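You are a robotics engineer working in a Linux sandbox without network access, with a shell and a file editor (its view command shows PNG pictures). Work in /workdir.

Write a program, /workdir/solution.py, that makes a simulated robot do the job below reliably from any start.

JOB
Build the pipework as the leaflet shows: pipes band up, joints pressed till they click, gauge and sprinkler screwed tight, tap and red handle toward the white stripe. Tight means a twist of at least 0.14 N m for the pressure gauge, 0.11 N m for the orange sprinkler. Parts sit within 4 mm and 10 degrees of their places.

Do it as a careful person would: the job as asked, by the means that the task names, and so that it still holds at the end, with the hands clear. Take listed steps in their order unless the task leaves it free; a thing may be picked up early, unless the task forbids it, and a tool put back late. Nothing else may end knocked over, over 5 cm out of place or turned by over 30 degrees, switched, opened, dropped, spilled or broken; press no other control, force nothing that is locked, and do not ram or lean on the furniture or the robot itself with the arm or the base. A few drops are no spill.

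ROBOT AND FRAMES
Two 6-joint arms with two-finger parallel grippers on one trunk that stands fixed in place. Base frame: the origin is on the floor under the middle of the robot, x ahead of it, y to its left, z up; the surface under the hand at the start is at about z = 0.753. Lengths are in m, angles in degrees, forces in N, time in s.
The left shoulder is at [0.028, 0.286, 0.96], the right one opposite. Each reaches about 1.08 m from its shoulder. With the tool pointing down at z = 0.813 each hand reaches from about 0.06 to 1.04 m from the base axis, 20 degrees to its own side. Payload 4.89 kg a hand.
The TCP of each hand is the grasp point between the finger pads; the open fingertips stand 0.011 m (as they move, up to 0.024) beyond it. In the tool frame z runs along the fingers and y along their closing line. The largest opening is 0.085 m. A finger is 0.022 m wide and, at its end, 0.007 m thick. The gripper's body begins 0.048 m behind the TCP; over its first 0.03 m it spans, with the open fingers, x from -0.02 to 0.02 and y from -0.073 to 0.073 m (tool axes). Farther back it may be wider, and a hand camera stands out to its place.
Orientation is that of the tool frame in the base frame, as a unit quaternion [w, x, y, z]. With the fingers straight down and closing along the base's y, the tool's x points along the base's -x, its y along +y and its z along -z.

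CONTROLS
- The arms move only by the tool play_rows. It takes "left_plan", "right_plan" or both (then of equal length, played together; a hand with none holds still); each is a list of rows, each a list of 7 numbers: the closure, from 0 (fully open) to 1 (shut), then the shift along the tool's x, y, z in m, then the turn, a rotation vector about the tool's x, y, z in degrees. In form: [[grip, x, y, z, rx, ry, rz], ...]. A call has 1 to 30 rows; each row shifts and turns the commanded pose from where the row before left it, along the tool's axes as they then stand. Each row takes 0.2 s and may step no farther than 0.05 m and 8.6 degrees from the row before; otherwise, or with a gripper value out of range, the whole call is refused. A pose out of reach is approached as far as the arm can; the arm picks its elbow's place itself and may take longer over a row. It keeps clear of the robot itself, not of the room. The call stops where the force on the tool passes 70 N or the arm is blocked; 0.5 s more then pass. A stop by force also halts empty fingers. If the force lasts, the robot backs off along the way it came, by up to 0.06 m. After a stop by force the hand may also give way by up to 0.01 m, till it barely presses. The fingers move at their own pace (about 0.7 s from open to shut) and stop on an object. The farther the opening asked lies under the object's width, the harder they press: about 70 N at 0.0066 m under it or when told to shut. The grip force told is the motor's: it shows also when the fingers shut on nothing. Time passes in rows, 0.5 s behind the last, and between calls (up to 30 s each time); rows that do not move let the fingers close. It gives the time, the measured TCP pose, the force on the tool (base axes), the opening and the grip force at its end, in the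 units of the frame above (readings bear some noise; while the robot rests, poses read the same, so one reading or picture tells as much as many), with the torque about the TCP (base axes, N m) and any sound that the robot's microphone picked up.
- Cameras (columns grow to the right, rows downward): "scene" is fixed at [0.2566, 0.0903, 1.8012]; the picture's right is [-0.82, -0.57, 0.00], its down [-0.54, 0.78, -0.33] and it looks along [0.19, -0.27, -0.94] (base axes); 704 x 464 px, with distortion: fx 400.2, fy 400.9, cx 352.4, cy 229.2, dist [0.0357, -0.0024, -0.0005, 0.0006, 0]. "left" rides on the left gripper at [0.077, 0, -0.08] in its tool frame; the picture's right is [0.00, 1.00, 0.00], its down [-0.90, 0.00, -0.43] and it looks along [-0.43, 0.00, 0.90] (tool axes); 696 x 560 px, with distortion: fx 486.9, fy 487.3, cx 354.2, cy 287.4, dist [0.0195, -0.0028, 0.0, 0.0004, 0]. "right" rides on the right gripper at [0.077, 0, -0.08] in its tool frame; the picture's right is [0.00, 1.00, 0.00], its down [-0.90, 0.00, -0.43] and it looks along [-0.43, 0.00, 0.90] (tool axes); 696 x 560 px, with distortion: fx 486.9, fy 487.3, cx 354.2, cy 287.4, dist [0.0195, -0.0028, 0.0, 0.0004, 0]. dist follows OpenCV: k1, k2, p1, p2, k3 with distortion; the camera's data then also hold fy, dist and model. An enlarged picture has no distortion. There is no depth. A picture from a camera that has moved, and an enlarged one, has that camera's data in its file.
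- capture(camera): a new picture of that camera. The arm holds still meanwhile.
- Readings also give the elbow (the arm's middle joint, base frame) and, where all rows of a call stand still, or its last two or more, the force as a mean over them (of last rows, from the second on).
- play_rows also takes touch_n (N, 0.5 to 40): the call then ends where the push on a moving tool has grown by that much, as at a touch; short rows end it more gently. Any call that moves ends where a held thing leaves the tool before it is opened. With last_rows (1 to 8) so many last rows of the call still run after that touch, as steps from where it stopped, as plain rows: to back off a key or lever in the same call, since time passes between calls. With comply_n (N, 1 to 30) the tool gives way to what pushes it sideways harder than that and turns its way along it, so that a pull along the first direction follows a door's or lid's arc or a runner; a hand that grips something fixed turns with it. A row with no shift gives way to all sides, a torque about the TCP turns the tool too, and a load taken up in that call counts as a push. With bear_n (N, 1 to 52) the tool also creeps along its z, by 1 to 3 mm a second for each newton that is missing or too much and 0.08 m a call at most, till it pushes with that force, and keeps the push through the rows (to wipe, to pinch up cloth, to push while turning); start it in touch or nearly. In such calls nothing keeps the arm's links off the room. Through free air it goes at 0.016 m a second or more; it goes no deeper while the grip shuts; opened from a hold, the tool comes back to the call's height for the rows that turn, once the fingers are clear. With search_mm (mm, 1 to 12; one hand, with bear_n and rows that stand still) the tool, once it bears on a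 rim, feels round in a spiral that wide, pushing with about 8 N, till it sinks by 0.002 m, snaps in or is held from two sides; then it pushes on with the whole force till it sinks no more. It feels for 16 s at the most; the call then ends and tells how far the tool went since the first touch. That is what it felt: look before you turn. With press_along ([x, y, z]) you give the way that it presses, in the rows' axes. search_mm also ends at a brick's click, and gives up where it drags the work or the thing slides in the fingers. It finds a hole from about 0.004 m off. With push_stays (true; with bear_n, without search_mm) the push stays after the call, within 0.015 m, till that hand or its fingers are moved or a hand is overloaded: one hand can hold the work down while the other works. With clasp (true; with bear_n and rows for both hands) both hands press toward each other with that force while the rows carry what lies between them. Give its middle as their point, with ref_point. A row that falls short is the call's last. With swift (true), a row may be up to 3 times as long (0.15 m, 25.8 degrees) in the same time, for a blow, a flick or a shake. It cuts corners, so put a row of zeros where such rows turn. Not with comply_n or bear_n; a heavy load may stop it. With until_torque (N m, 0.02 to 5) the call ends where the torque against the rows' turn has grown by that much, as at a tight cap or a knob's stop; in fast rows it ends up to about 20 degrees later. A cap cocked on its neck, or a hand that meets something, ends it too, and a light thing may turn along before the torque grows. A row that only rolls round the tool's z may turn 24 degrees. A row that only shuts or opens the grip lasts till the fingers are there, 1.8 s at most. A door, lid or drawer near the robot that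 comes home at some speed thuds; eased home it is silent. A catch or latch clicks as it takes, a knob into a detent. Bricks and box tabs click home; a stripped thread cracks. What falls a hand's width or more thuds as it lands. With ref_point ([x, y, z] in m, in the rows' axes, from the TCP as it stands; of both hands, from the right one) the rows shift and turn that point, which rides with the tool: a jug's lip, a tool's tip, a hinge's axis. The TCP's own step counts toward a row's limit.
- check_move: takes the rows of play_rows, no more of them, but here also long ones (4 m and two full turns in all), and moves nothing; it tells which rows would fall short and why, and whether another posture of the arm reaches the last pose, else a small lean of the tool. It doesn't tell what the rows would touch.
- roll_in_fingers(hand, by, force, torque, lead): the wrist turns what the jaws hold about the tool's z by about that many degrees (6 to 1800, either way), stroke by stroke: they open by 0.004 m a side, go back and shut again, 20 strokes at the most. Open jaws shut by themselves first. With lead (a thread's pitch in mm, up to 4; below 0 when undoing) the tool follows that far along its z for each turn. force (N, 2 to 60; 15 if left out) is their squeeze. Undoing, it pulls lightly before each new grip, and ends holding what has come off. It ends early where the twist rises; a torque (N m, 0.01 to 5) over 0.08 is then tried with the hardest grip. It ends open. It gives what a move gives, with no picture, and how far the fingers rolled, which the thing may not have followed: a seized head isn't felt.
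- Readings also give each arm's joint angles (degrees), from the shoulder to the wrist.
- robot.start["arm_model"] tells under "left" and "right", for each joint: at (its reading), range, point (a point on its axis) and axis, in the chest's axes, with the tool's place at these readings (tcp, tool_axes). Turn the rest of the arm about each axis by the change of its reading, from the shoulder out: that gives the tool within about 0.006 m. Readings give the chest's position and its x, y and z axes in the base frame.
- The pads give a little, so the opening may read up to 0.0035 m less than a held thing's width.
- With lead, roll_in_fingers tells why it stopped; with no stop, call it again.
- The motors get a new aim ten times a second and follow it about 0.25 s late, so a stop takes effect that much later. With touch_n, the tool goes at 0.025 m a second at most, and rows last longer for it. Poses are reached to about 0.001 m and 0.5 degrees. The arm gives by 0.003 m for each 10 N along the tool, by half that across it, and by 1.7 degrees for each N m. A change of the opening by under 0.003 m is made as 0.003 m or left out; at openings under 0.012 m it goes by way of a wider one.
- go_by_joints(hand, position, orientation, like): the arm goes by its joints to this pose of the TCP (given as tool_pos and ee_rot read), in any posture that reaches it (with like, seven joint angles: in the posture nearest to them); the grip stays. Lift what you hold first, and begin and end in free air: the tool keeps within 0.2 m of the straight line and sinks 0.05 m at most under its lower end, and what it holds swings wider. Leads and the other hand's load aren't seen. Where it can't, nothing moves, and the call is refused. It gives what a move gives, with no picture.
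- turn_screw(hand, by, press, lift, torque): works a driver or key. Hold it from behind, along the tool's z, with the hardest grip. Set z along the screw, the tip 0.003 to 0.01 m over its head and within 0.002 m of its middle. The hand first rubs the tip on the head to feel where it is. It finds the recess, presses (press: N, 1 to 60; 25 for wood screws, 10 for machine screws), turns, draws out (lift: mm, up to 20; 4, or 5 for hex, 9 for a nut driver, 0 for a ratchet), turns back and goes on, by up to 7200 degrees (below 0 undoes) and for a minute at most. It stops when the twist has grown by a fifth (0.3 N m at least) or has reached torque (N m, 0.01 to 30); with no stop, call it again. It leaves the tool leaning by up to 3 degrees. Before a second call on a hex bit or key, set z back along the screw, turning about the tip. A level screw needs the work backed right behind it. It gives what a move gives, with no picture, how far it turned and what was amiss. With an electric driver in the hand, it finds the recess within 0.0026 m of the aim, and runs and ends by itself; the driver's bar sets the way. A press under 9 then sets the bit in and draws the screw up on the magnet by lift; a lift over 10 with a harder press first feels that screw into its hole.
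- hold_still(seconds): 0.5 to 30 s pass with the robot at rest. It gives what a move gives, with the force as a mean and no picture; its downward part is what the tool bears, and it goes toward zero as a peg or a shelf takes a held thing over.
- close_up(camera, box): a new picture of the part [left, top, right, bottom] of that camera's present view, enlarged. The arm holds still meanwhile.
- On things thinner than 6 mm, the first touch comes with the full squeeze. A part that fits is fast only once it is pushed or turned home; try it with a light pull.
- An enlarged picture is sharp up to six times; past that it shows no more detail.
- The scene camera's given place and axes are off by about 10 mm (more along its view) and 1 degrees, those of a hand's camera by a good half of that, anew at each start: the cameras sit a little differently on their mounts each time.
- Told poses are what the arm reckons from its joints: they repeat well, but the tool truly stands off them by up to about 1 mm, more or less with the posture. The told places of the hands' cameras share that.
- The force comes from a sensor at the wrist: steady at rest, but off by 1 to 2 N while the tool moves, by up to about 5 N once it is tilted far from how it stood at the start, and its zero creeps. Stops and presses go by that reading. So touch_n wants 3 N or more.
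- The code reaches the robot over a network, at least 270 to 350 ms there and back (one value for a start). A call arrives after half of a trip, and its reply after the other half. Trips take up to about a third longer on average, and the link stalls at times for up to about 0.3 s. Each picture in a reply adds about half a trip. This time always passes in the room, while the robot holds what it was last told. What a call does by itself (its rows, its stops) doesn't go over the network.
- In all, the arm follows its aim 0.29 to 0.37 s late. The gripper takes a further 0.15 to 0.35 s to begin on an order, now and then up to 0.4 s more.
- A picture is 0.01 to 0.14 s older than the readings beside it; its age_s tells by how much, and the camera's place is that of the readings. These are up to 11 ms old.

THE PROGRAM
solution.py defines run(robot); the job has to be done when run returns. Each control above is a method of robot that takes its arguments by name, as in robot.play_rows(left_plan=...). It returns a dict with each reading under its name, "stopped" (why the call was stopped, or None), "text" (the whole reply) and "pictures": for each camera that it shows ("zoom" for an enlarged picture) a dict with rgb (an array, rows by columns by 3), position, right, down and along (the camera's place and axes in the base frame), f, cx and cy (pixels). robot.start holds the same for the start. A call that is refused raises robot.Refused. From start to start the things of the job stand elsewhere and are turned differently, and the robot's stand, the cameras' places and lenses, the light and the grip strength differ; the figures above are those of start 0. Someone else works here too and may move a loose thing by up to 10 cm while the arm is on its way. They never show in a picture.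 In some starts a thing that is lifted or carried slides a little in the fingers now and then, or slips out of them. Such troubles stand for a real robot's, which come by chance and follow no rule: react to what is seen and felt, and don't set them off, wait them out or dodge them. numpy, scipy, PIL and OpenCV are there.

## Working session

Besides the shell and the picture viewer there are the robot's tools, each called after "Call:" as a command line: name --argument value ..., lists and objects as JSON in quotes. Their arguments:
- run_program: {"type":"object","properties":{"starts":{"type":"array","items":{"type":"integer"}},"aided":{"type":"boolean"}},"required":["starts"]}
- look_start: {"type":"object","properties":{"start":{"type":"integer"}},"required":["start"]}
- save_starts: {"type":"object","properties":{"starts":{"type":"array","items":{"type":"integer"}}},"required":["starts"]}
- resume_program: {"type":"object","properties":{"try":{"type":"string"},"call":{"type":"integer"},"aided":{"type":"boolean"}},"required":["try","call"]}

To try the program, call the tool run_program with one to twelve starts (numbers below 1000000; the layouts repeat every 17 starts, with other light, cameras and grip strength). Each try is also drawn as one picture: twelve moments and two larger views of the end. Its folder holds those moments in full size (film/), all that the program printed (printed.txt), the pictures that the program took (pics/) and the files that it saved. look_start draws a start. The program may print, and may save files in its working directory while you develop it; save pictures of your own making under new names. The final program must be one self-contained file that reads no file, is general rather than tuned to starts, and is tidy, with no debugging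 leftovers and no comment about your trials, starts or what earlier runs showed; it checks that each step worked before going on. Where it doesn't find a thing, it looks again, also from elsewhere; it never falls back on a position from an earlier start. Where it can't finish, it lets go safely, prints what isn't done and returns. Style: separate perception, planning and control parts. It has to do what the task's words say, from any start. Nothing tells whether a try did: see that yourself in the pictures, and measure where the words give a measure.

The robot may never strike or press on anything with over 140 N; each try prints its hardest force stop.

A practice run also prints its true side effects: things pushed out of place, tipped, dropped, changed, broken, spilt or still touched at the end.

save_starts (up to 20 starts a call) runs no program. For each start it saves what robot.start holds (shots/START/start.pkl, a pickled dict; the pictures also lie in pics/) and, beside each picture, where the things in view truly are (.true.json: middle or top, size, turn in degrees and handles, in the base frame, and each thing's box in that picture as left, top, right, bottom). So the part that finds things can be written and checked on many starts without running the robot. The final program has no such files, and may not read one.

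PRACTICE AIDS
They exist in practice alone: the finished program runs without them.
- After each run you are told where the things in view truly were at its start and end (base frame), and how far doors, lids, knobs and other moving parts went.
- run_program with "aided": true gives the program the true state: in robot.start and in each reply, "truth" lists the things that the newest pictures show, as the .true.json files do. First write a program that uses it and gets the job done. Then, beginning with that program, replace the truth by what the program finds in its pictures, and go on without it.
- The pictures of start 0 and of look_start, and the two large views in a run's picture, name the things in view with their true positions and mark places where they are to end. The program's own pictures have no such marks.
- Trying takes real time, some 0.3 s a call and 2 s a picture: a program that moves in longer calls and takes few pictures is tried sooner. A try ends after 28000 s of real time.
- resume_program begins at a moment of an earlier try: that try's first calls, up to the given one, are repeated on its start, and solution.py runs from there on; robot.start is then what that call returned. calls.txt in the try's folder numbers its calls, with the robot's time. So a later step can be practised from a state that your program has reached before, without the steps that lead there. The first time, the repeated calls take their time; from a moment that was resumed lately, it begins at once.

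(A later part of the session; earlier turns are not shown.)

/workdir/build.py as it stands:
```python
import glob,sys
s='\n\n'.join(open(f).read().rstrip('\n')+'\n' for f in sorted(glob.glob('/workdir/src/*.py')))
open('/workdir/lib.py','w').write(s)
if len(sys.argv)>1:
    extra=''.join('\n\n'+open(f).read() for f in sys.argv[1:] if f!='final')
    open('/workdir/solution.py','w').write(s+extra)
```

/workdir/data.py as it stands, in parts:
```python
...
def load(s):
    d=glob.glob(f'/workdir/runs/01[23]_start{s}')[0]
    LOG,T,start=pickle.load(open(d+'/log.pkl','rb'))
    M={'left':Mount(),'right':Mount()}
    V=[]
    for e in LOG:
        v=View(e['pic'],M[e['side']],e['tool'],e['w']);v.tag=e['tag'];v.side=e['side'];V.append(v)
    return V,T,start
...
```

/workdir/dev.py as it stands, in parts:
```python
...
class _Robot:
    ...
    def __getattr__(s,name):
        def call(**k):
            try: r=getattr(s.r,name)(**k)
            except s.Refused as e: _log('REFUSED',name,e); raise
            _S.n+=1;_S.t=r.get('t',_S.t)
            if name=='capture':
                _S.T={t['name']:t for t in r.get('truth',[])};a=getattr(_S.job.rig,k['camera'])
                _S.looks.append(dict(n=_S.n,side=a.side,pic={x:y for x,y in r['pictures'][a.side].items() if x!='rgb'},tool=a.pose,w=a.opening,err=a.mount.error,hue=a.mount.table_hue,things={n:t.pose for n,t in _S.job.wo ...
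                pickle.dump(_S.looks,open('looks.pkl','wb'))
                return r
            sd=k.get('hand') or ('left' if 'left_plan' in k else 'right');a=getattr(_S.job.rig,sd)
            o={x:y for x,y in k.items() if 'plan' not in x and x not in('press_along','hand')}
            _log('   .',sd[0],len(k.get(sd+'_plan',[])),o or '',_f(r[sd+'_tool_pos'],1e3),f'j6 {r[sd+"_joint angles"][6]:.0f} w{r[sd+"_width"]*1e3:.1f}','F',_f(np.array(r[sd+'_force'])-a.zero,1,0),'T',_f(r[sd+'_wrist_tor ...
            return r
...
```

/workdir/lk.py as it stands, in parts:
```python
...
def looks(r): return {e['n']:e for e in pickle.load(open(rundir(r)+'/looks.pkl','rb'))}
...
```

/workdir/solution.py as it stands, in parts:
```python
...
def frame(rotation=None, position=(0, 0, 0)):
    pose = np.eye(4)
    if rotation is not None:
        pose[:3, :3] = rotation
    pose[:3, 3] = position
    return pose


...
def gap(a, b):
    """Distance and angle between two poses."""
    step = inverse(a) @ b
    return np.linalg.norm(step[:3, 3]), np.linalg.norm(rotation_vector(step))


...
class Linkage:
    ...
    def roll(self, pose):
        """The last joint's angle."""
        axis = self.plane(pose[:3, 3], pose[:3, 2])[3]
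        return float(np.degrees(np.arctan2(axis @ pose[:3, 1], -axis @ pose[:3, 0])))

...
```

Call:
run_program --starts '[170,171,174,175,176,177,178,179,180,182,183,186]' --aided true

```text
start 170: the program ran to its end; ended at 5 s after 1 calls; force stops 0; side effects: none; picture: runs/019_start170/film.png
truly, at the start (base frame, m): pipe header middle [0.599, -0.173, 0.784], turned -141.0 degrees; red-banded pipe middle [0.549, 0.084, 0.804], turned -84.0 degrees; white stop valve middle [0.646, -0.379, 0.797], turned -91.0 degrees; yellow-banded pipe middle [0.535, 0.223, 0.794], turned -84.0 degrees; elbow tap middle [0.613, -0.513, 0.817], turned -92.0 degrees; blue-banded pipe middle [0.648, 0.094, 0.799], turned -84.0 degrees; threaded socket middle [0.45, -0.38, 0.775], turned 96.0 degrees; pressure gauge middle [0.576, -0.377, 0.784], turned -91.0 degrees; green-banded pipe middle [0.634, 0.233, 0.819], turned -84.0 degrees; white reducer middle [0.43, -0.424, 0.767], turned 89.0 degrees; thin riser pipe middle [0.641, 0.164, 0.801], turned -84.0 degrees; orange sprinkler middle [0.506, -0.54, 0.782], turned 158.0 degrees; black-banded pipe middle [0.542, 0.153, 0.811], turned -84.0 degrees; pipe end cap middle [0.501, -0.375, 0.777], turned -91.0 degrees; fittings board middle [0.579, -0.447, 0.778], turned -91.0 degrees; pipe board middle [0.592, 0.159, 0.766], turned -84.0 degrees
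truly, at the end (base frame, m): pipe header middle [0.599, -0.173, 0.784], turned -141.0 degrees; red-banded pipe middle [0.549, 0.084, 0.804], turned -84.0 degrees; white stop valve middle [0.646, -0.379, 0.797], turned -91.0 degrees; yellow-banded pipe middle [0.535, 0.223, 0.794], turned -84.0 degrees; elbow tap middle [0.613, -0.513, 0.817], turned -92.0 degrees; blue-banded pipe middle [0.648, 0.094, 0.799], turned -84.0 degrees; threaded socket middle [0.45, -0.38, 0.775], turned 96.0 degrees; pressure gauge middle [0.576, -0.377, 0.784], turned -91.0 degrees; green-banded pipe middle [0.634, 0.233, 0.819], turned -84.0 degrees; white reducer middle [0.43, -0.424, 0.767], turned 89.0 degrees; thin riser pipe middle [0.641, 0.164, 0.801], turned -84.0 degrees; orange sprinkler middle [0.506, -0.54, 0.782], turned 158.0 degrees; black-banded pipe middle [0.542, 0.153, 0.811], turned -84.0 degrees; pipe end cap middle [0.501, -0.375, 0.777], turned -91.0 degrees; pipe board middle [0.592, 0.159, 0.766], turned -84.0 degrees
CRASH                ~~~~~~~~^^^^^^^^^^^^^^^^^^^^^^^^^^^
  File "solution.py", line 2093, in <genexpr>
    def _f(v,k=1,d=1): return '['+' '.join(f'{x*k:.{d}f}' for x in v)+']'
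                                             ^^^^^^^^^^^
TypeError: unsupported format string passed to numpy.ndarray.__format__

start 171: the program ran to its end; ended at 3 s after 1 calls; force stops 0; side effects: none; picture: runs/019_start171/film.png
truly, at the start (base frame, m): pipe header middle [0.665, 0.102, 0.778], turned -87.0 degrees; red-banded pipe middle [0.491, 0.332, 0.798], turned -91.0 degrees; white stop valve middle [0.792, -0.094, 0.791], turned -75.0 degrees; yellow-banded pipe middle [0.493, 0.472, 0.788], turned -91.0 degrees; elbow tap middle [0.798, -0.232, 0.811], turned -75.0 degrees; blue-banded pipe middle [0.591, 0.33, 0.793], turned -91.0 degrees; threaded socket middle [0.763, -0.185, 0.773], turned 180.0 degrees; pressure gauge middle [0.724, -0.112, 0.778], turned -75.0 degrees; green-banded pipe middle [0.593, 0.47, 0.813], turned -91.0 degrees; white reducer middle [0.716, -0.277, 0.771], turned 25.0 degrees; thin riser pipe middle [0.592, 0.4, 0.795], turned -91.0 degrees; orange sprinkler middle [0.597, -0.283, 0.761], turned -78.0 degrees; black-banded pipe middle [0.492, 0.402, 0.805], turned -91.0 degrees; pipe end cap middle [0.652, -0.131, 0.771], turned -75.0 degrees; pipe board middle [0.542, 0.401, 0.76], turned -91.0 degrees; fittings board middle [0.747, -0.179, 0.772], turned -75.0 degrees
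truly, at the end (base frame, m): pipe header middle [0.665, 0.102, 0.778], turned -87.0 degrees; red-banded pipe middle [0.491, 0.332, 0.798], turned -91.0 degrees; white stop valve middle [0.792, -0.094, 0.791], turned -75.0 degrees; yellow-banded pipe middle [0.493, 0.472, 0.788], turned -91.0 degrees; elbow tap middle [0.798, -0.232, 0.811], turned -75.0 degrees; blue-banded pipe middle [0.591, 0.33, 0.793], turned -91.0 degrees; threaded socket middle [0.763, -0.185, 0.773], turned 180.0 degrees; pressure gauge middle [0.724, -0.112, 0.778], turned -75.0 degrees; green-banded pipe middle [0.593, 0.47, 0.813], turned -91.0 degrees; white reducer middle [0.716, -0.277, 0.771], turned 25.0 degrees; thin riser pipe middle [0.592, 0.4, 0.795], turned -91.0 degrees; orange sprinkler middle [0.597, -0.283, 0.761], turned -78.0 degrees; black-banded pipe middle [0.492, 0.402, 0.805], turned -91.0 degrees; pipe end cap middle [0.652, -0.131, 0.771], turned -75.0 degrees; pipe board middle [0.542, 0.401, 0.76], turned -91.0 degrees
CRASH                ~~~~~~~~^^^^^^^^^^^^^^^^^^^^^^^^^^^
  File "solution.py", line 2093, in <genexpr>
    def _f(v,k=1,d=1): return '['+' '.join(f'{x*k:.{d}f}' for x in v)+']'
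                                             ^^^^^^^^^^^
TypeError: unsupported format string passed to numpy.ndarray.__format__

start 174: the program ran to its end; ended at 5 s after 1 calls; force stops 0; side effects: none; picture: runs/019_start174/film.png
truly, at the start (base frame, m): pipe header middle [0.621, -0.085, 0.786], turned 50.0 degrees; red-banded pipe middle [0.57, 0.151, 0.805], turned -90.0 degrees; white stop valve middle [0.707, -0.322, 0.798], turned -95.0 degrees; yellow-banded pipe middle [0.57, 0.291, 0.795], turned -90.0 degrees; elbow tap middle [0.667, -0.454, 0.819], turned -95.0 degrees; blue-banded pipe middle [0.67, 0.151, 0.8], turned -90.0 degrees; threaded socket middle [0.54, -0.47, 0.781], turned -151.0 degrees; pressure gauge middle [0.637, -0.316, 0.786], turned -95.0 degrees; green-banded pipe middle [0.67, 0.291, 0.82], turned -90.0 degrees; white reducer middle [0.463, -0.408, 0.768], turned -163.0 degrees; thin riser pipe middle [0.67, 0.221, 0.803], turned -90.0 degrees; orange sprinkler middle [0.503, -0.33, 0.772], turned -108.0 degrees; black-banded pipe middle [0.57, 0.221, 0.813], turned -90.0 degrees; pipe end cap middle [0.563, -0.31, 0.778], turned -95.0 degrees; fittings board middle [0.637, -0.386, 0.779], turned -95.0 degrees; pipe board middle [0.62, 0.221, 0.768], turned -90.0 degrees
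truly, at the end (base frame, m): pipe header middle [0.621, -0.085, 0.786], turned 50.0 degrees; red-banded pipe middle [0.57, 0.151, 0.805], turned -90.0 degrees; white stop valve middle [0.707, -0.322, 0.798], turned -95.0 degrees; yellow-banded pipe middle [0.57, 0.291, 0.795], turned -90.0 degrees; elbow tap middle [0.667, -0.454, 0.819], turned -95.0 degrees; blue-banded pipe middle [0.67, 0.151, 0.8], turned -90.0 degrees; threaded socket middle [0.54, -0.47, 0.781], turned -151.0 degrees; pressure gauge middle [0.637, -0.316, 0.786], turned -95.0 degrees; green-banded pipe middle [0.67, 0.291, 0.82], turned -90.0 degrees; white reducer middle [0.463, -0.408, 0.768], turned -163.0 degrees; thin riser pipe middle [0.67, 0.221, 0.803], turned -90.0 degrees; orange sprinkler middle [0.503, -0.33, 0.772], turned -108.0 degrees; black-banded pipe middle [0.57, 0.221, 0.813], turned -90.0 degrees; pipe end cap middle [0.563, -0.31, 0.778], turned -95.0 degrees; pipe board middle [0.62, 0.221, 0.768], turned -90.0 degrees
CRASH                ~~~~~~~~^^^^^^^^^^^^^^^^^^^^^^^^^^^
  File "solution.py", line 2093, in <genexpr>
    def _f(v,k=1,d=1): return '['+' '.join(f'{x*k:.{d}f}' for x in v)+']'
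                                             ^^^^^^^^^^^
TypeError: unsupported format string passed to numpy.ndarray.__format__

start 175: the program ran to its end; ended at 3 s after 1 calls; force stops 0; side effects: none; picture: runs/019_start175/film.png
truly, at the start (base frame, m): pipe header middle [0.598, 0.061, 0.79], turned 95.0 degrees; red-banded pipe middle [0.618, 0.3, 0.809], turned -71.0 degrees; white stop valve middle [0.759, -0.157, 0.802], turned -89.0 degrees; yellow-banded pipe middle [0.573, 0.432, 0.799], turned -71.0 degrees; elbow tap middle [0.732, -0.293, 0.823], turned -89.0 degrees; blue-banded pipe middle [0.713, 0.332, 0.804], turned -71.0 degrees; threaded socket middle [0.779, -0.235, 0.784], turned 79.0 degrees; pressure gauge middle [0.689, -0.159, 0.789], turned -89.0 degrees; green-banded pipe middle [0.668, 0.464, 0.824], turned -71.0 degrees; white reducer middle [0.588, -0.225, 0.783], turned -176.0 degrees; thin riser pipe middle [0.691, 0.398, 0.807], turned -71.0 degrees; orange sprinkler middle [0.635, -0.268, 0.787], turned -76.0 degrees; black-banded pipe middle [0.596, 0.366, 0.817], turned -71.0 degrees; pipe end cap middle [0.614, -0.16, 0.782], turned -89.0 degrees; pipe board middle [0.643, 0.382, 0.772], turned -71.0 degrees; fittings board middle [0.695, -0.228, 0.783], turned -89.0 degrees
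truly, at the end (base frame, m): pipe header middle [0.598, 0.061, 0.79], turned 95.0 degrees; red-banded pipe middle [0.618, 0.3, 0.809], turned -71.0 degrees; white stop valve middle [0.759, -0.157, 0.802], turned -89.0 degrees; yellow-banded pipe middle [0.573, 0.432, 0.799], turned -71.0 degrees; elbow tap middle [0.732, -0.293, 0.823], turned -89.0 degrees; blue-banded pipe middle [0.713, 0.332, 0.804], turned -71.0 degrees; threaded socket middle [0.779, -0.235, 0.784], turned 79.0 degrees; pressure gauge middle [0.689, -0.159, 0.789], turned -89.0 degrees; green-banded pipe middle [0.668, 0.464, 0.824], turned -71.0 degrees; white reducer middle [0.588, -0.225, 0.783], turned -176.0 degrees; thin riser pipe middle [0.691, 0.398, 0.807], turned -71.0 degrees; orange sprinkler middle [0.635, -0.268, 0.787], turned -76.0 degrees; black-banded pipe middle [0.596, 0.366, 0.817], turned -71.0 degrees; pipe end cap middle [0.614, -0.16, 0.782], turned -89.0 degrees; pipe board middle [0.643, 0.382, 0.772], turned -71.0 degrees
CRASH                ~~~~~~~~^^^^^^^^^^^^^^^^^^^^^^^^^^^
  File "solution.py", line 2093, in <genexpr>
    def _f(v,k=1,d=1): return '['+' '.join(f'{x*k:.{d}f}' for x in v)+']'
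                                             ^^^^^^^^^^^
TypeError: unsupported format string passed to numpy.ndarray.__format__

start 176: the program ran to its end; ended at 5 s after 1 calls; force stops 0; side effects: none; picture: runs/019_start176/film.png
truly, at the start (base frame, m): pipe header middle [0.699, -0.097, 0.786], turned -33.0 degrees; red-banded pipe middle [0.609, 0.164, 0.805], turned -83.0 degrees; white stop valve middle [0.767, -0.317, 0.798], turned -87.0 degrees; yellow-banded pipe middle [0.593, 0.303, 0.795], turned -83.0 degrees; elbow tap middle [0.744, -0.454, 0.819], turned -87.0 degrees; blue-banded pipe middle [0.708, 0.176, 0.8], turned -83.0 degrees; threaded socket middle [0.78, -0.387, 0.784], turned -87.0 degrees; pressure gauge middle [0.697, -0.321, 0.786], turned -87.0 degrees; green-banded pipe middle [0.693, 0.315, 0.82], turned -83.0 degrees; white reducer middle [0.645, -0.496, 0.779], turned 127.0 degrees; thin riser pipe middle [0.7, 0.245, 0.803], turned -83.0 degrees; orange sprinkler middle [0.569, -0.433, 0.772], turned -171.0 degrees; black-banded pipe middle [0.601, 0.234, 0.813], turned -83.0 degrees; pipe end cap middle [0.622, -0.324, 0.778], turned -87.0 degrees; pipe board middle [0.651, 0.24, 0.768], turned -83.0 degrees; fittings board middle [0.705, -0.39, 0.779], turned -87.0 degrees
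truly, at the end (base frame, m): pipe header middle [0.699, -0.097, 0.786], turned -33.0 degrees; red-banded pipe middle [0.609, 0.164, 0.805], turned -83.0 degrees; white stop valve middle [0.767, -0.317, 0.798], turned -87.0 degrees; yellow-banded pipe middle [0.593, 0.303, 0.795], turned -83.0 degrees; elbow tap middle [0.744, -0.454, 0.819], turned -87.0 degrees; blue-banded pipe middle [0.708, 0.176, 0.8], turned -83.0 degrees; threaded socket middle [0.78, -0.387, 0.784], turned -87.0 degrees; pressure gauge middle [0.697, -0.321, 0.786], turned -87.0 degrees; green-banded pipe middle [0.693, 0.315, 0.82], turned -83.0 degrees; white reducer middle [0.645, -0.496, 0.779], turned 127.0 degrees; thin riser pipe middle [0.7, 0.245, 0.803], turned -83.0 degrees; orange sprinkler middle [0.569, -0.433, 0.772], turned -171.0 degrees; black-banded pipe middle [0.601, 0.234, 0.813], turned -83.0 degrees; pipe end cap middle [0.622, -0.324, 0.778], turned -87.0 degrees; pipe board middle [0.651, 0.24, 0.768], turned -83.0 degrees
CRASH                ~~~~~~~~^^^^^^^^^^^^^^^^^^^^^^^^^^^
  File "solution.py", line 2093, in <genexpr>
    def _f(v,k=1,d=1): return '['+' '.join(f'{x*k:.{d}f}' for x in v)+']'
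                                             ^^^^^^^^^^^
TypeError: unsupported format string passed to numpy.ndarray.__format__

start 177: the program ran to its end; ended at 3 s after 1 calls; force stops 0; side effects: none; picture: runs/019_start177/film.png
truly, at the start (base frame, m): pipe header middle [0.667, -0.063, 0.778], turned 142.0 degrees; red-banded pipe middle [0.591, 0.186, 0.798], turned -75.0 degrees; white stop valve middle [0.782, -0.251, 0.791], turned -83.0 degrees; yellow-banded pipe middle [0.554, 0.321, 0.788], turned -75.0 degrees; elbow tap middle [0.769, -0.388, 0.812], turned -83.0 degrees; blue-banded pipe middle [0.688, 0.213, 0.793], turned -75.0 degrees; threaded socket middle [0.8, -0.319, 0.777], turned -83.0 degrees; pressure gauge middle [0.712, -0.259, 0.778], turned -83.0 degrees; green-banded pipe middle [0.651, 0.348, 0.813], turned -75.0 degrees; white reducer middle [0.593, -0.4, 0.76], turned 6.0 degrees; thin riser pipe middle [0.669, 0.28, 0.795], turned -75.0 degrees; orange sprinkler middle [0.582, -0.304, 0.769], turned 22.0 degrees; black-banded pipe middle [0.573, 0.254, 0.805], turned -75.0 degrees; pipe end cap middle [0.638, -0.268, 0.771], turned -83.0 degrees; fittings board middle [0.726, -0.328, 0.772], turned -83.0 degrees; pipe board middle [0.621, 0.267, 0.76], turned -75.0 degrees
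truly, at the end (base frame, m): pipe header middle [0.667, -0.063, 0.778], turned 142.0 degrees; red-banded pipe middle [0.591, 0.186, 0.798], turned -75.0 degrees; white stop valve middle [0.782, -0.251, 0.791], turned -83.0 degrees; yellow-banded pipe middle [0.554, 0.321, 0.788], turned -75.0 degrees; elbow tap middle [0.769, -0.388, 0.812], turned -83.0 degrees; blue-banded pipe middle [0.688, 0.213, 0.793], turned -75.0 degrees; threaded socket middle [0.8, -0.319, 0.777], turned -83.0 degrees; pressure gauge middle [0.712, -0.259, 0.778], turned -83.0 degrees; green-banded pipe middle [0.651, 0.348, 0.813], turned -75.0 degrees; white reducer middle [0.593, -0.4, 0.76], turned 6.0 degrees; thin riser pipe middle [0.669, 0.28, 0.795], turned -75.0 degrees; orange sprinkler middle [0.582, -0.304, 0.769], turned 22.0 degrees; black-banded pipe middle [0.573, 0.254, 0.805], turned -75.0 degrees; pipe end cap middle [0.638, -0.268, 0.771], turned -83.0 degrees; pipe board middle [0.621, 0.267, 0.76], turned -75.0 degrees
CRASH                ~~~~~~~~^^^^^^^^^^^^^^^^^^^^^^^^^^^
  File "solution.py", line 2093, in <genexpr>
    def _f(v,k=1,d=1): return '['+' '.join(f'{x*k:.{d}f}' for x in v)+']'
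                                             ^^^^^^^^^^^
TypeError: unsupported format string passed to numpy.ndarray.__format__

start 178: the program ran to its end; ended at 5 s after 1 calls; force stops 0; side effects: none; picture: runs/019_start178/film.png
truly, at the start (base frame, m): pipe header middle [0.678, -0.198, 0.774], turned -46.0 degrees; red-banded pipe middle [0.62, 0.065, 0.793], turned -119.0 degrees; white stop valve middle [0.722, -0.429, 0.786], turned -104.0 degrees; yellow-banded pipe middle [0.687, 0.188, 0.783], turned -119.0 degrees; elbow tap middle [0.66, -0.552, 0.807], turned -104.0 degrees; blue-banded pipe middle [0.708, 0.018, 0.788], turned -119.0 degrees; threaded socket middle [0.721, -0.487, 0.769], turned 97.0 degrees; pressure gauge middle [0.653, -0.411, 0.774], turned -104.0 degrees; green-banded pipe middle [0.775, 0.141, 0.808], turned -119.0 degrees; white reducer middle [0.658, -0.489, 0.767], turned -123.0 degrees; thin riser pipe middle [0.741, 0.079, 0.791], turned -119.0 degrees; orange sprinkler middle [0.557, -0.496, 0.771], turned -125.0 degrees; black-banded pipe middle [0.653, 0.127, 0.801], turned -119.0 degrees; pipe end cap middle [0.581, -0.393, 0.766], turned -104.0 degrees; fittings board middle [0.641, -0.481, 0.767], turned -104.0 degrees; pipe board middle [0.697, 0.103, 0.756], turned -119.0 degrees
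truly, at the end (base frame, m): pipe header middle [0.678, -0.198, 0.774], turned -46.0 degrees; red-banded pipe middle [0.62, 0.065, 0.793], turned -119.0 degrees; white stop valve middle [0.722, -0.429, 0.786], turned -104.0 degrees; yellow-banded pipe middle [0.687, 0.188, 0.783], turned -119.0 degrees; elbow tap middle [0.66, -0.552, 0.807], turned -104.0 degrees; blue-banded pipe middle [0.708, 0.018, 0.788], turned -119.0 degrees; threaded socket middle [0.721, -0.487, 0.769], turned 97.0 degrees; pressure gauge middle [0.653, -0.411, 0.774], turned -104.0 degrees; green-banded pipe middle [0.775, 0.141, 0.808], turned -119.0 degrees; white reducer middle [0.658, -0.489, 0.767], turned -123.0 degrees; thin riser pipe middle [0.741, 0.079, 0.791], turned -119.0 degrees; orange sprinkler middle [0.557, -0.496, 0.771], turned -125.0 degrees; black-banded pipe middle [0.653, 0.127, 0.801], turned -119.0 degrees; pipe end cap middle [0.581, -0.393, 0.766], turned -104.0 degrees; pipe board middle [0.697, 0.103, 0.756], turned -119.0 degrees
CRASH                ~~~~~~~~^^^^^^^^^^^^^^^^^^^^^^^^^^^
  File "solution.py", line 2093, in <genexpr>
    def _f(v,k=1,d=1): return '['+' '.join(f'{x*k:.{d}f}' for x in v)+']'
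                                             ^^^^^^^^^^^
TypeError: unsupported format string passed to numpy.ndarray.__format__

start 179: the program ran to its end; ended at 3 s after 1 calls; force stops 0; side effects: none; picture: runs/019_start179/film.png
truly, at the start (base frame, m): pipe header middle [0.571, 0.139, 0.778], turned -61.0 degrees; red-banded pipe middle [0.452, 0.392, 0.798], turned -75.0 degrees; white stop valve middle [0.701, -0.063, 0.791], turned -78.0 degrees; yellow-banded pipe middle [0.416, 0.527, 0.788], turned -75.0 degrees; elbow tap middle [0.702, -0.201, 0.811], turned -78.0 degrees; blue-banded pipe middle [0.549, 0.417, 0.793], turned -75.0 degrees; threaded socket middle [0.708, -0.128, 0.773], turned -29.0 degrees; pressure gauge middle [0.633, -0.078, 0.778], turned -78.0 degrees; green-banded pipe middle [0.513, 0.553, 0.813], turned -75.0 degrees; white reducer middle [0.597, -0.16, 0.771], turned 45.0 degrees; thin riser pipe middle [0.531, 0.485, 0.795], turned -75.0 degrees; orange sprinkler middle [0.555, -0.246, 0.776], turned 101.0 degrees; black-banded pipe middle [0.434, 0.459, 0.805], turned -75.0 degrees; pipe end cap middle [0.559, -0.094, 0.771], turned -78.0 degrees; pipe board middle [0.483, 0.472, 0.76], turned -75.0 degrees; fittings board middle [0.653, -0.145, 0.771], turned -78.0 degrees
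truly, at the end (base frame, m): pipe header middle [0.571, 0.139, 0.778], turned -61.0 degrees; red-banded pipe middle [0.452, 0.392, 0.798], turned -75.0 degrees; white stop valve middle [0.701, -0.063, 0.791], turned -78.0 degrees; yellow-banded pipe middle [0.416, 0.527, 0.788], turned -75.0 degrees; elbow tap middle [0.702, -0.201, 0.811], turned -78.0 degrees; blue-banded pipe middle [0.549, 0.417, 0.793], turned -75.0 degrees; threaded socket middle [0.708, -0.128, 0.773], turned -29.0 degrees; pressure gauge middle [0.633, -0.078, 0.778], turned -78.0 degrees; green-banded pipe middle [0.513, 0.553, 0.813], turned -75.0 degrees; white reducer middle [0.597, -0.16, 0.771], turned 45.0 degrees; thin riser pipe middle [0.531, 0.485, 0.795], turned -75.0 degrees; orange sprinkler middle [0.555, -0.246, 0.776], turned 101.0 degrees; black-banded pipe middle [0.434, 0.459, 0.805], turned -75.0 degrees; pipe end cap middle [0.559, -0.094, 0.771], turned -78.0 degrees; pipe board middle [0.483, 0.472, 0.76], turned -75.0 degrees
CRASH                ~~~~~~~~^^^^^^^^^^^^^^^^^^^^^^^^^^^
  File "solution.py", line 2093, in <genexpr>
    def _f(v,k=1,d=1): return '['+' '.join(f'{x*k:.{d}f}' for x in v)+']'
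                                             ^^^^^^^^^^^
TypeError: unsupported format string passed to numpy.ndarray.__format__

start 180: the program ran to its end; ended at 3 s after 1 calls; force stops 0; side effects: none; picture: runs/019_start180/film.png
truly, at the start (base frame, m): pipe header middle [0.583, 0.145, 0.776], turned 176.0 degrees; red-banded pipe middle [0.432, 0.321, 0.795], turned -78.0 degrees; white stop valve middle [0.664, -0.066, 0.788], turned -78.0 degrees; yellow-banded pipe middle [0.403, 0.458, 0.785], turned -78.0 degrees; elbow tap middle [0.663, -0.204, 0.809], turned -78.0 degrees; blue-banded pipe middle [0.53, 0.342, 0.79], turned -78.0 degrees; threaded socket middle [0.676, -0.12, 0.77], turned -173.0 degrees; pressure gauge middle [0.596, -0.08, 0.775], turned -78.0 degrees; green-banded pipe middle [0.501, 0.479, 0.81], turned -78.0 degrees; white reducer middle [0.62, -0.274, 0.764], turned -3.0 degrees; thin riser pipe middle [0.516, 0.41, 0.793], turned -78.0 degrees; orange sprinkler middle [0.452, -0.216, 0.759], turned 89.0 degrees; black-banded pipe middle [0.418, 0.39, 0.803], turned -78.0 degrees; pipe end cap middle [0.522, -0.095, 0.768], turned -78.0 degrees; pipe board middle [0.467, 0.4, 0.758], turned -78.0 degrees; fittings board middle [0.615, -0.148, 0.769], turned -78.0 degrees
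truly, at the end (base frame, m): pipe header middle [0.583, 0.145, 0.776], turned 176.0 degrees; red-banded pipe middle [0.432, 0.321, 0.795], turned -78.0 degrees; white stop valve middle [0.664, -0.066, 0.788], turned -78.0 degrees; yellow-banded pipe middle [0.403, 0.458, 0.785], turned -78.0 degrees; elbow tap middle [0.663, -0.204, 0.809], turned -78.0 degrees; blue-banded pipe middle [0.53, 0.342, 0.79], turned -78.0 degrees; threaded socket middle [0.676, -0.12, 0.77], turned -173.0 degrees; pressure gauge middle [0.596, -0.08, 0.775], turned -78.0 degrees; green-banded pipe middle [0.501, 0.479, 0.81], turned -78.0 degrees; white reducer middle [0.62, -0.274, 0.764], turned -3.0 degrees; thin riser pipe middle [0.516, 0.41, 0.793], turned -78.0 degrees; orange sprinkler middle [0.452, -0.216, 0.759], turned 89.0 degrees; black-banded pipe middle [0.418, 0.39, 0.803], turned -78.0 degrees; pipe end cap middle [0.522, -0.095, 0.768], turned -78.0 degrees; pipe board middle [0.467, 0.4, 0.758], turned -78.0 degrees
CRASH                ~~~~~~~~^^^^^^^^^^^^^^^^^^^^^^^^^^^
  File "solution.py", line 2093, in <genexpr>
    def _f(v,k=1,d=1): return '['+' '.join(f'{x*k:.{d}f}' for x in v)+']'
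                                             ^^^^^^^^^^^
TypeError: unsupported format string passed to numpy.ndarray.__format__

start 182: the program ran to its end; ended at 2 s after 1 calls; force stops 0; side effects: none; picture: runs/019_start182/film.png
truly, at the start (base frame, m): pipe header middle [0.629, 0.03, 0.783], turned 14.0 degrees; red-banded pipe middle [0.49, 0.2, 0.803], turned -75.0 degrees; white stop valve middle [0.723, -0.174, 0.796], turned -80.0 degrees; yellow-banded pipe middle [0.453, 0.335, 0.793], turned -75.0 degrees; elbow tap middle [0.716, -0.312, 0.817], turned -81.0 degrees; blue-banded pipe middle [0.587, 0.227, 0.798], turned -75.0 degrees; threaded socket middle [0.737, -0.257, 0.778], turned -61.0 degrees; pressure gauge middle [0.653, -0.185, 0.783], turned -80.0 degrees; green-banded pipe middle [0.55, 0.362, 0.818], turned -75.0 degrees; white reducer middle [0.591, -0.335, 0.776], turned 170.0 degrees; thin riser pipe middle [0.568, 0.294, 0.8], turned -75.0 degrees; orange sprinkler middle [0.534, -0.264, 0.77], turned 119.0 degrees; black-banded pipe middle [0.472, 0.268, 0.81], turned -75.0 degrees; pipe end cap middle [0.579, -0.198, 0.776], turned -80.0 degrees; pipe board middle [0.52, 0.281, 0.765], turned -75.0 degrees; fittings board middle [0.67, -0.254, 0.777], turned -80.0 degrees
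truly, at the end (base frame, m): pipe header middle [0.629, 0.03, 0.783], turned 14.0 degrees; red-banded pipe middle [0.49, 0.2, 0.803], turned -75.0 degrees; white stop valve middle [0.723, -0.174, 0.796], turned -80.0 degrees; yellow-banded pipe middle [0.453, 0.335, 0.793], turned -75.0 degrees; elbow tap middle [0.716, -0.312, 0.817], turned -81.0 degrees; blue-banded pipe middle [0.587, 0.227, 0.798], turned -75.0 degrees; threaded socket middle [0.737, -0.257, 0.778], turned -61.0 degrees; pressure gauge middle [0.653, -0.185, 0.783], turned -80.0 degrees; green-banded pipe middle [0.55, 0.362, 0.818], turned -75.0 degrees; white reducer middle [0.591, -0.335, 0.776], turned 170.0 degrees; thin riser pipe middle [0.568, 0.294, 0.8], turned -75.0 degrees; orange sprinkler middle [0.534, -0.264, 0.77], turned 119.0 degrees; black-banded pipe middle [0.472, 0.268, 0.81], turned -75.0 degrees; pipe end cap middle [0.579, -0.198, 0.776], turned -80.0 degrees; pipe board middle [0.52, 0.281, 0.765], turned -75.0 degrees; pipework leaflet middle [0.941, 0.168, 0.884], turned -92.0 degrees
CRASH                ~~~~~~~~^^^^^^^^^^^^^^^^^^^^^^^^^^^
  File "solution.py", line 2093, in <genexpr>
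    def _f(v,k=1,d=1): return '['+' '.join(f'{x*k:.{d}f}' for x in v)+']'
                                             ^^^^^^^^^^^
TypeError: unsupported format string passed to numpy.ndarray.__format__

start 183: the program ran to its end; ended at 3 s after 1 calls; force stops 0; side effects: none; picture: runs/019_start183/film.png
truly, at the start (base frame, m): pipe header middle [0.648, 0.175, 0.786], turned -6.0 degrees; red-banded pipe middle [0.556, 0.335, 0.805], turned -84.0 degrees; white stop valve middle [0.762, -0.044, 0.798], turned -80.0 degrees; yellow-banded pipe middle [0.54, 0.474, 0.795], turned -84.0 degrees; elbow tap middle [0.756, -0.182, 0.819], turned -80.0 degrees; blue-banded pipe middle [0.655, 0.346, 0.8], turned -84.0 degrees; threaded socket middle [0.621, -0.114, 0.781], turned -87.0 degrees; pressure gauge middle [0.693, -0.056, 0.786], turned -80.0 degrees; green-banded pipe middle [0.64, 0.485, 0.82], turned -84.0 degrees; white reducer middle [0.63, -0.198, 0.779], turned -50.0 degrees; thin riser pipe middle [0.647, 0.416, 0.803], turned -84.0 degrees; orange sprinkler middle [0.697, -0.13, 0.783], turned 156.0 degrees; black-banded pipe middle [0.548, 0.405, 0.813], turned -84.0 degrees; pipe end cap middle [0.619, -0.068, 0.778], turned -80.0 degrees; pipe board middle [0.598, 0.41, 0.768], turned -84.0 degrees; fittings board middle [0.71, -0.124, 0.779], turned -80.0 degrees
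truly, at the end (base frame, m): pipe header middle [0.648, 0.175, 0.786], turned -6.0 degrees; red-banded pipe middle [0.556, 0.335, 0.805], turned -84.0 degrees; white stop valve middle [0.762, -0.044, 0.798], turned -80.0 degrees; yellow-banded pipe middle [0.54, 0.474, 0.795], turned -84.0 degrees; elbow tap middle [0.756, -0.182, 0.819], turned -80.0 degrees; blue-banded pipe middle [0.655, 0.346, 0.8], turned -84.0 degrees; threaded socket middle [0.621, -0.114, 0.781], turned -87.0 degrees; pressure gauge middle [0.693, -0.056, 0.786], turned -80.0 degrees; green-banded pipe middle [0.64, 0.485, 0.82], turned -84.0 degrees; white reducer middle [0.63, -0.198, 0.779], turned -50.0 degrees; thin riser pipe middle [0.647, 0.416, 0.803], turned -84.0 degrees; orange sprinkler middle [0.697, -0.13, 0.783], turned 156.0 degrees; black-banded pipe middle [0.548, 0.405, 0.813], turned -84.0 degrees; pipe end cap middle [0.619, -0.068, 0.778], turned -80.0 degrees; pipe board middle [0.598, 0.41, 0.768], turned -84.0 degrees
CRASH                ~~~~~~~~^^^^^^^^^^^^^^^^^^^^^^^^^^^
  File "solution.py", line 2093, in <genexpr>
    def _f(v,k=1,d=1): return '['+' '.join(f'{x*k:.{d}f}' for x in v)+']'
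                                             ^^^^^^^^^^^
TypeError: unsupported format string passed to numpy.ndarray.__format__

start 186: the program ran to its end; ended at 3 s after 1 calls; force stops 0; side effects: none; picture: runs/019_start186/film.png
truly, at the start (base frame, m): pipe header middle [0.646, 0.101, 0.78], turned -138.0 degrees; red-banded pipe middle [0.506, 0.333, 0.8], turned -94.0 degrees; white stop valve middle [0.721, -0.161, 0.793], turned -86.0 degrees; yellow-banded pipe middle [0.515, 0.473, 0.79], turned -94.0 degrees; elbow tap middle [0.702, -0.298, 0.813], turned -86.0 degrees; blue-banded pipe middle [0.606, 0.326, 0.795], turned -94.0 degrees; threaded socket middle [0.522, -0.206, 0.764], turned 10.0 degrees; pressure gauge middle [0.651, -0.166, 0.78], turned -86.0 degrees; green-banded pipe middle [0.615, 0.466, 0.815], turned -94.0 degrees; white reducer middle [0.502, -0.313, 0.763], turned 174.0 degrees; thin riser pipe middle [0.611, 0.396, 0.797], turned -94.0 degrees; orange sprinkler middle [0.662, -0.227, 0.778], turned 150.0 degrees; black-banded pipe middle [0.511, 0.403, 0.807], turned -94.0 degrees; pipe end cap middle [0.576, -0.172, 0.773], turned -86.0 degrees; pipe board middle [0.561, 0.4, 0.762], turned -94.0 degrees; fittings board middle [0.661, -0.236, 0.773], turned -86.0 degrees
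truly, at the end (base frame, m): pipe header middle [0.646, 0.101, 0.78], turned -138.0 degrees; red-banded pipe middle [0.506, 0.333, 0.8], turned -94.0 degrees; white stop valve middle [0.721, -0.161, 0.793], turned -86.0 degrees; yellow-banded pipe middle [0.515, 0.473, 0.79], turned -94.0 degrees; elbow tap middle [0.702, -0.298, 0.813], turned -86.0 degrees; blue-banded pipe middle [0.606, 0.326, 0.795], turned -94.0 degrees; threaded socket middle [0.522, -0.206, 0.764], turned 10.0 degrees; pressure gauge middle [0.651, -0.166, 0.78], turned -86.0 degrees; green-banded pipe middle [0.615, 0.466, 0.815], turned -94.0 degrees; white reducer middle [0.502, -0.313, 0.763], turned 174.0 degrees; thin riser pipe middle [0.611, 0.396, 0.797], turned -94.0 degrees; orange sprinkler middle [0.662, -0.227, 0.778], turned 150.0 degrees; black-banded pipe middle [0.511, 0.403, 0.807], turned -94.0 degrees; pipe end cap middle [0.576, -0.172, 0.773], turned -86.0 degrees; pipe board middle [0.561, 0.4, 0.762], turned -94.0 degrees; pipework leaflet middle [0.955, 0.212, 0.881], turned -88.0 degrees
CRASH                ~~~~~~~~^^^^^^^^^^^^^^^^^^^^^^^^^^^
  File "solution.py", line 2093, in <genexpr>
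    def _f(v,k=1,d=1): return '['+' '.join(f'{x*k:.{d}f}' for x in v)+']'
                                             ^^^^^^^^^^^
TypeError: unsupported format string passed to numpy.ndarray.__format__
```

```bash
cd /workdir && export OMP_NUM_THREADS=1 && sed -i "s/-a.zero,1,0)/-a.zero[0],1,0)/" dev.py && cat > smoke.py <<'E'
# offline smoke test: kinematic robot, pictures replayed from a run (nearest tool pose). usage: smoke.py [run] [start] [maxcalls]
import sys,os,pickle,glob,numpy as np
from PIL import Image
sys.path.insert(0,'/workdir')
import solution as S
from scipy.spatial.transform import Rotation
run,st,N=(sys.argv[1:]+['015_start2','2','70'][len(sys.argv)-1:])
d='/workdir/runs/'+run;L=pickle.load(open(d+'/looks.pkl','rb'));F=sorted(f for f in glob.glob(d+'/pics/*.png') if '/000_' not in f)
class R:
    class Refused(Exception): pass
    start=pickle.load(open(f'/workdir/shots/{st}/start.pkl','rb'));n=0
    def __init__(s): s.r=dict(s.start);s.used=set()
    def P(s,k): return S.frame(Rotation.from_quat(np.roll(s.r[k+'_ee_rot'],-1)).as_matrix(),s.r[k+'_tool_pos'])
    def play_rows(s,**k):
        s.n+=1
        if s.n>int(N): raise SystemExit('limit reached, no crash')
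        sd='left' if 'left_plan' in k else 'right';P=s.P(sd);assert 0<len(k[sd+'_plan'])<=30
        for r in k[sd+'_plan']:
            assert np.linalg.norm(r[1:4])<=.05 and np.linalg.norm(r[4:])<=8.6
            P=P@S.frame(Rotation.from_rotvec(r[4:],degrees=True).as_matrix(),r[1:4])
        s.r.update({sd+'_tool_pos':P[:3,3],sd+'_ee_rot':np.roll(Rotation.from_matrix(P[:3,:3]).as_quat(),1),sd+'_width':max(.085*(1-r[0]),.0215),'heard':'snap' if 'bear_n' in k else ''})
        return s.r
    def capture(s,camera):
        P=s.P(camera);k=min((k for k,e in enumerate(L) if e['side']==camera),key=lambda k:np.dot(S.gap(P,L[k]['tool']),(1,.002))+abs(L[k]['w']-s.r[camera+'_width']))
        return {**s.r,'truth':list(L[k]['T'].values()),'pictures':{camera:{**L[k]['pic'],'rgb':np.array(Image.open(F[k]).convert('RGB'))}}}
os.makedirs('/tmp/smoke',exist_ok=True);os.chdir('/tmp/smoke');S.run(R())
E
python3 build.py dev.py && time python3 smoke.py; tail -8 /tmp/smoke/log.txt | cut -c1-150
```

```text
 95     0 build black pipe misfit [0.2 1.0 0.1]
 95     0 pick valve right merit 7.0 slant 0 w 28.9 open 43
 96     0    . l 23  [381.7 471.2 1200.0] j6 -11 w35.6 F [0 0 0] T [0.00 0.00 0.00]    
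 97     0    . r 15  [620.7 -168.9 864.4] j6 16 w42.9 F [0 0 0] T [0.00 0.00 0.00]    
 98     0   confirm valve True 0.58 [611.1 -169.6 798.9] t0 err[0.1 1.4 -1.1] T0
 99     0    . r 2  [620.1 -168.4 858.4] j6 16 w42.9 F [0 0 0] T [0.00 0.00 0.00]    
100     0    . r 5 {'touch_n': 6} [620.1 -168.4 837.1] j6 16 w42.9 F [0 0 0] T [0.00 0.00 0.00]    
101     0    . r 2  [620.1 -168.4 837.1] j6 16 w21.5 F [0 0 0] T [0.00 0.00 0.00]    limit reached, no crash

real	0m20.398s
user	0m20.366s
sys	0m0.176s
```

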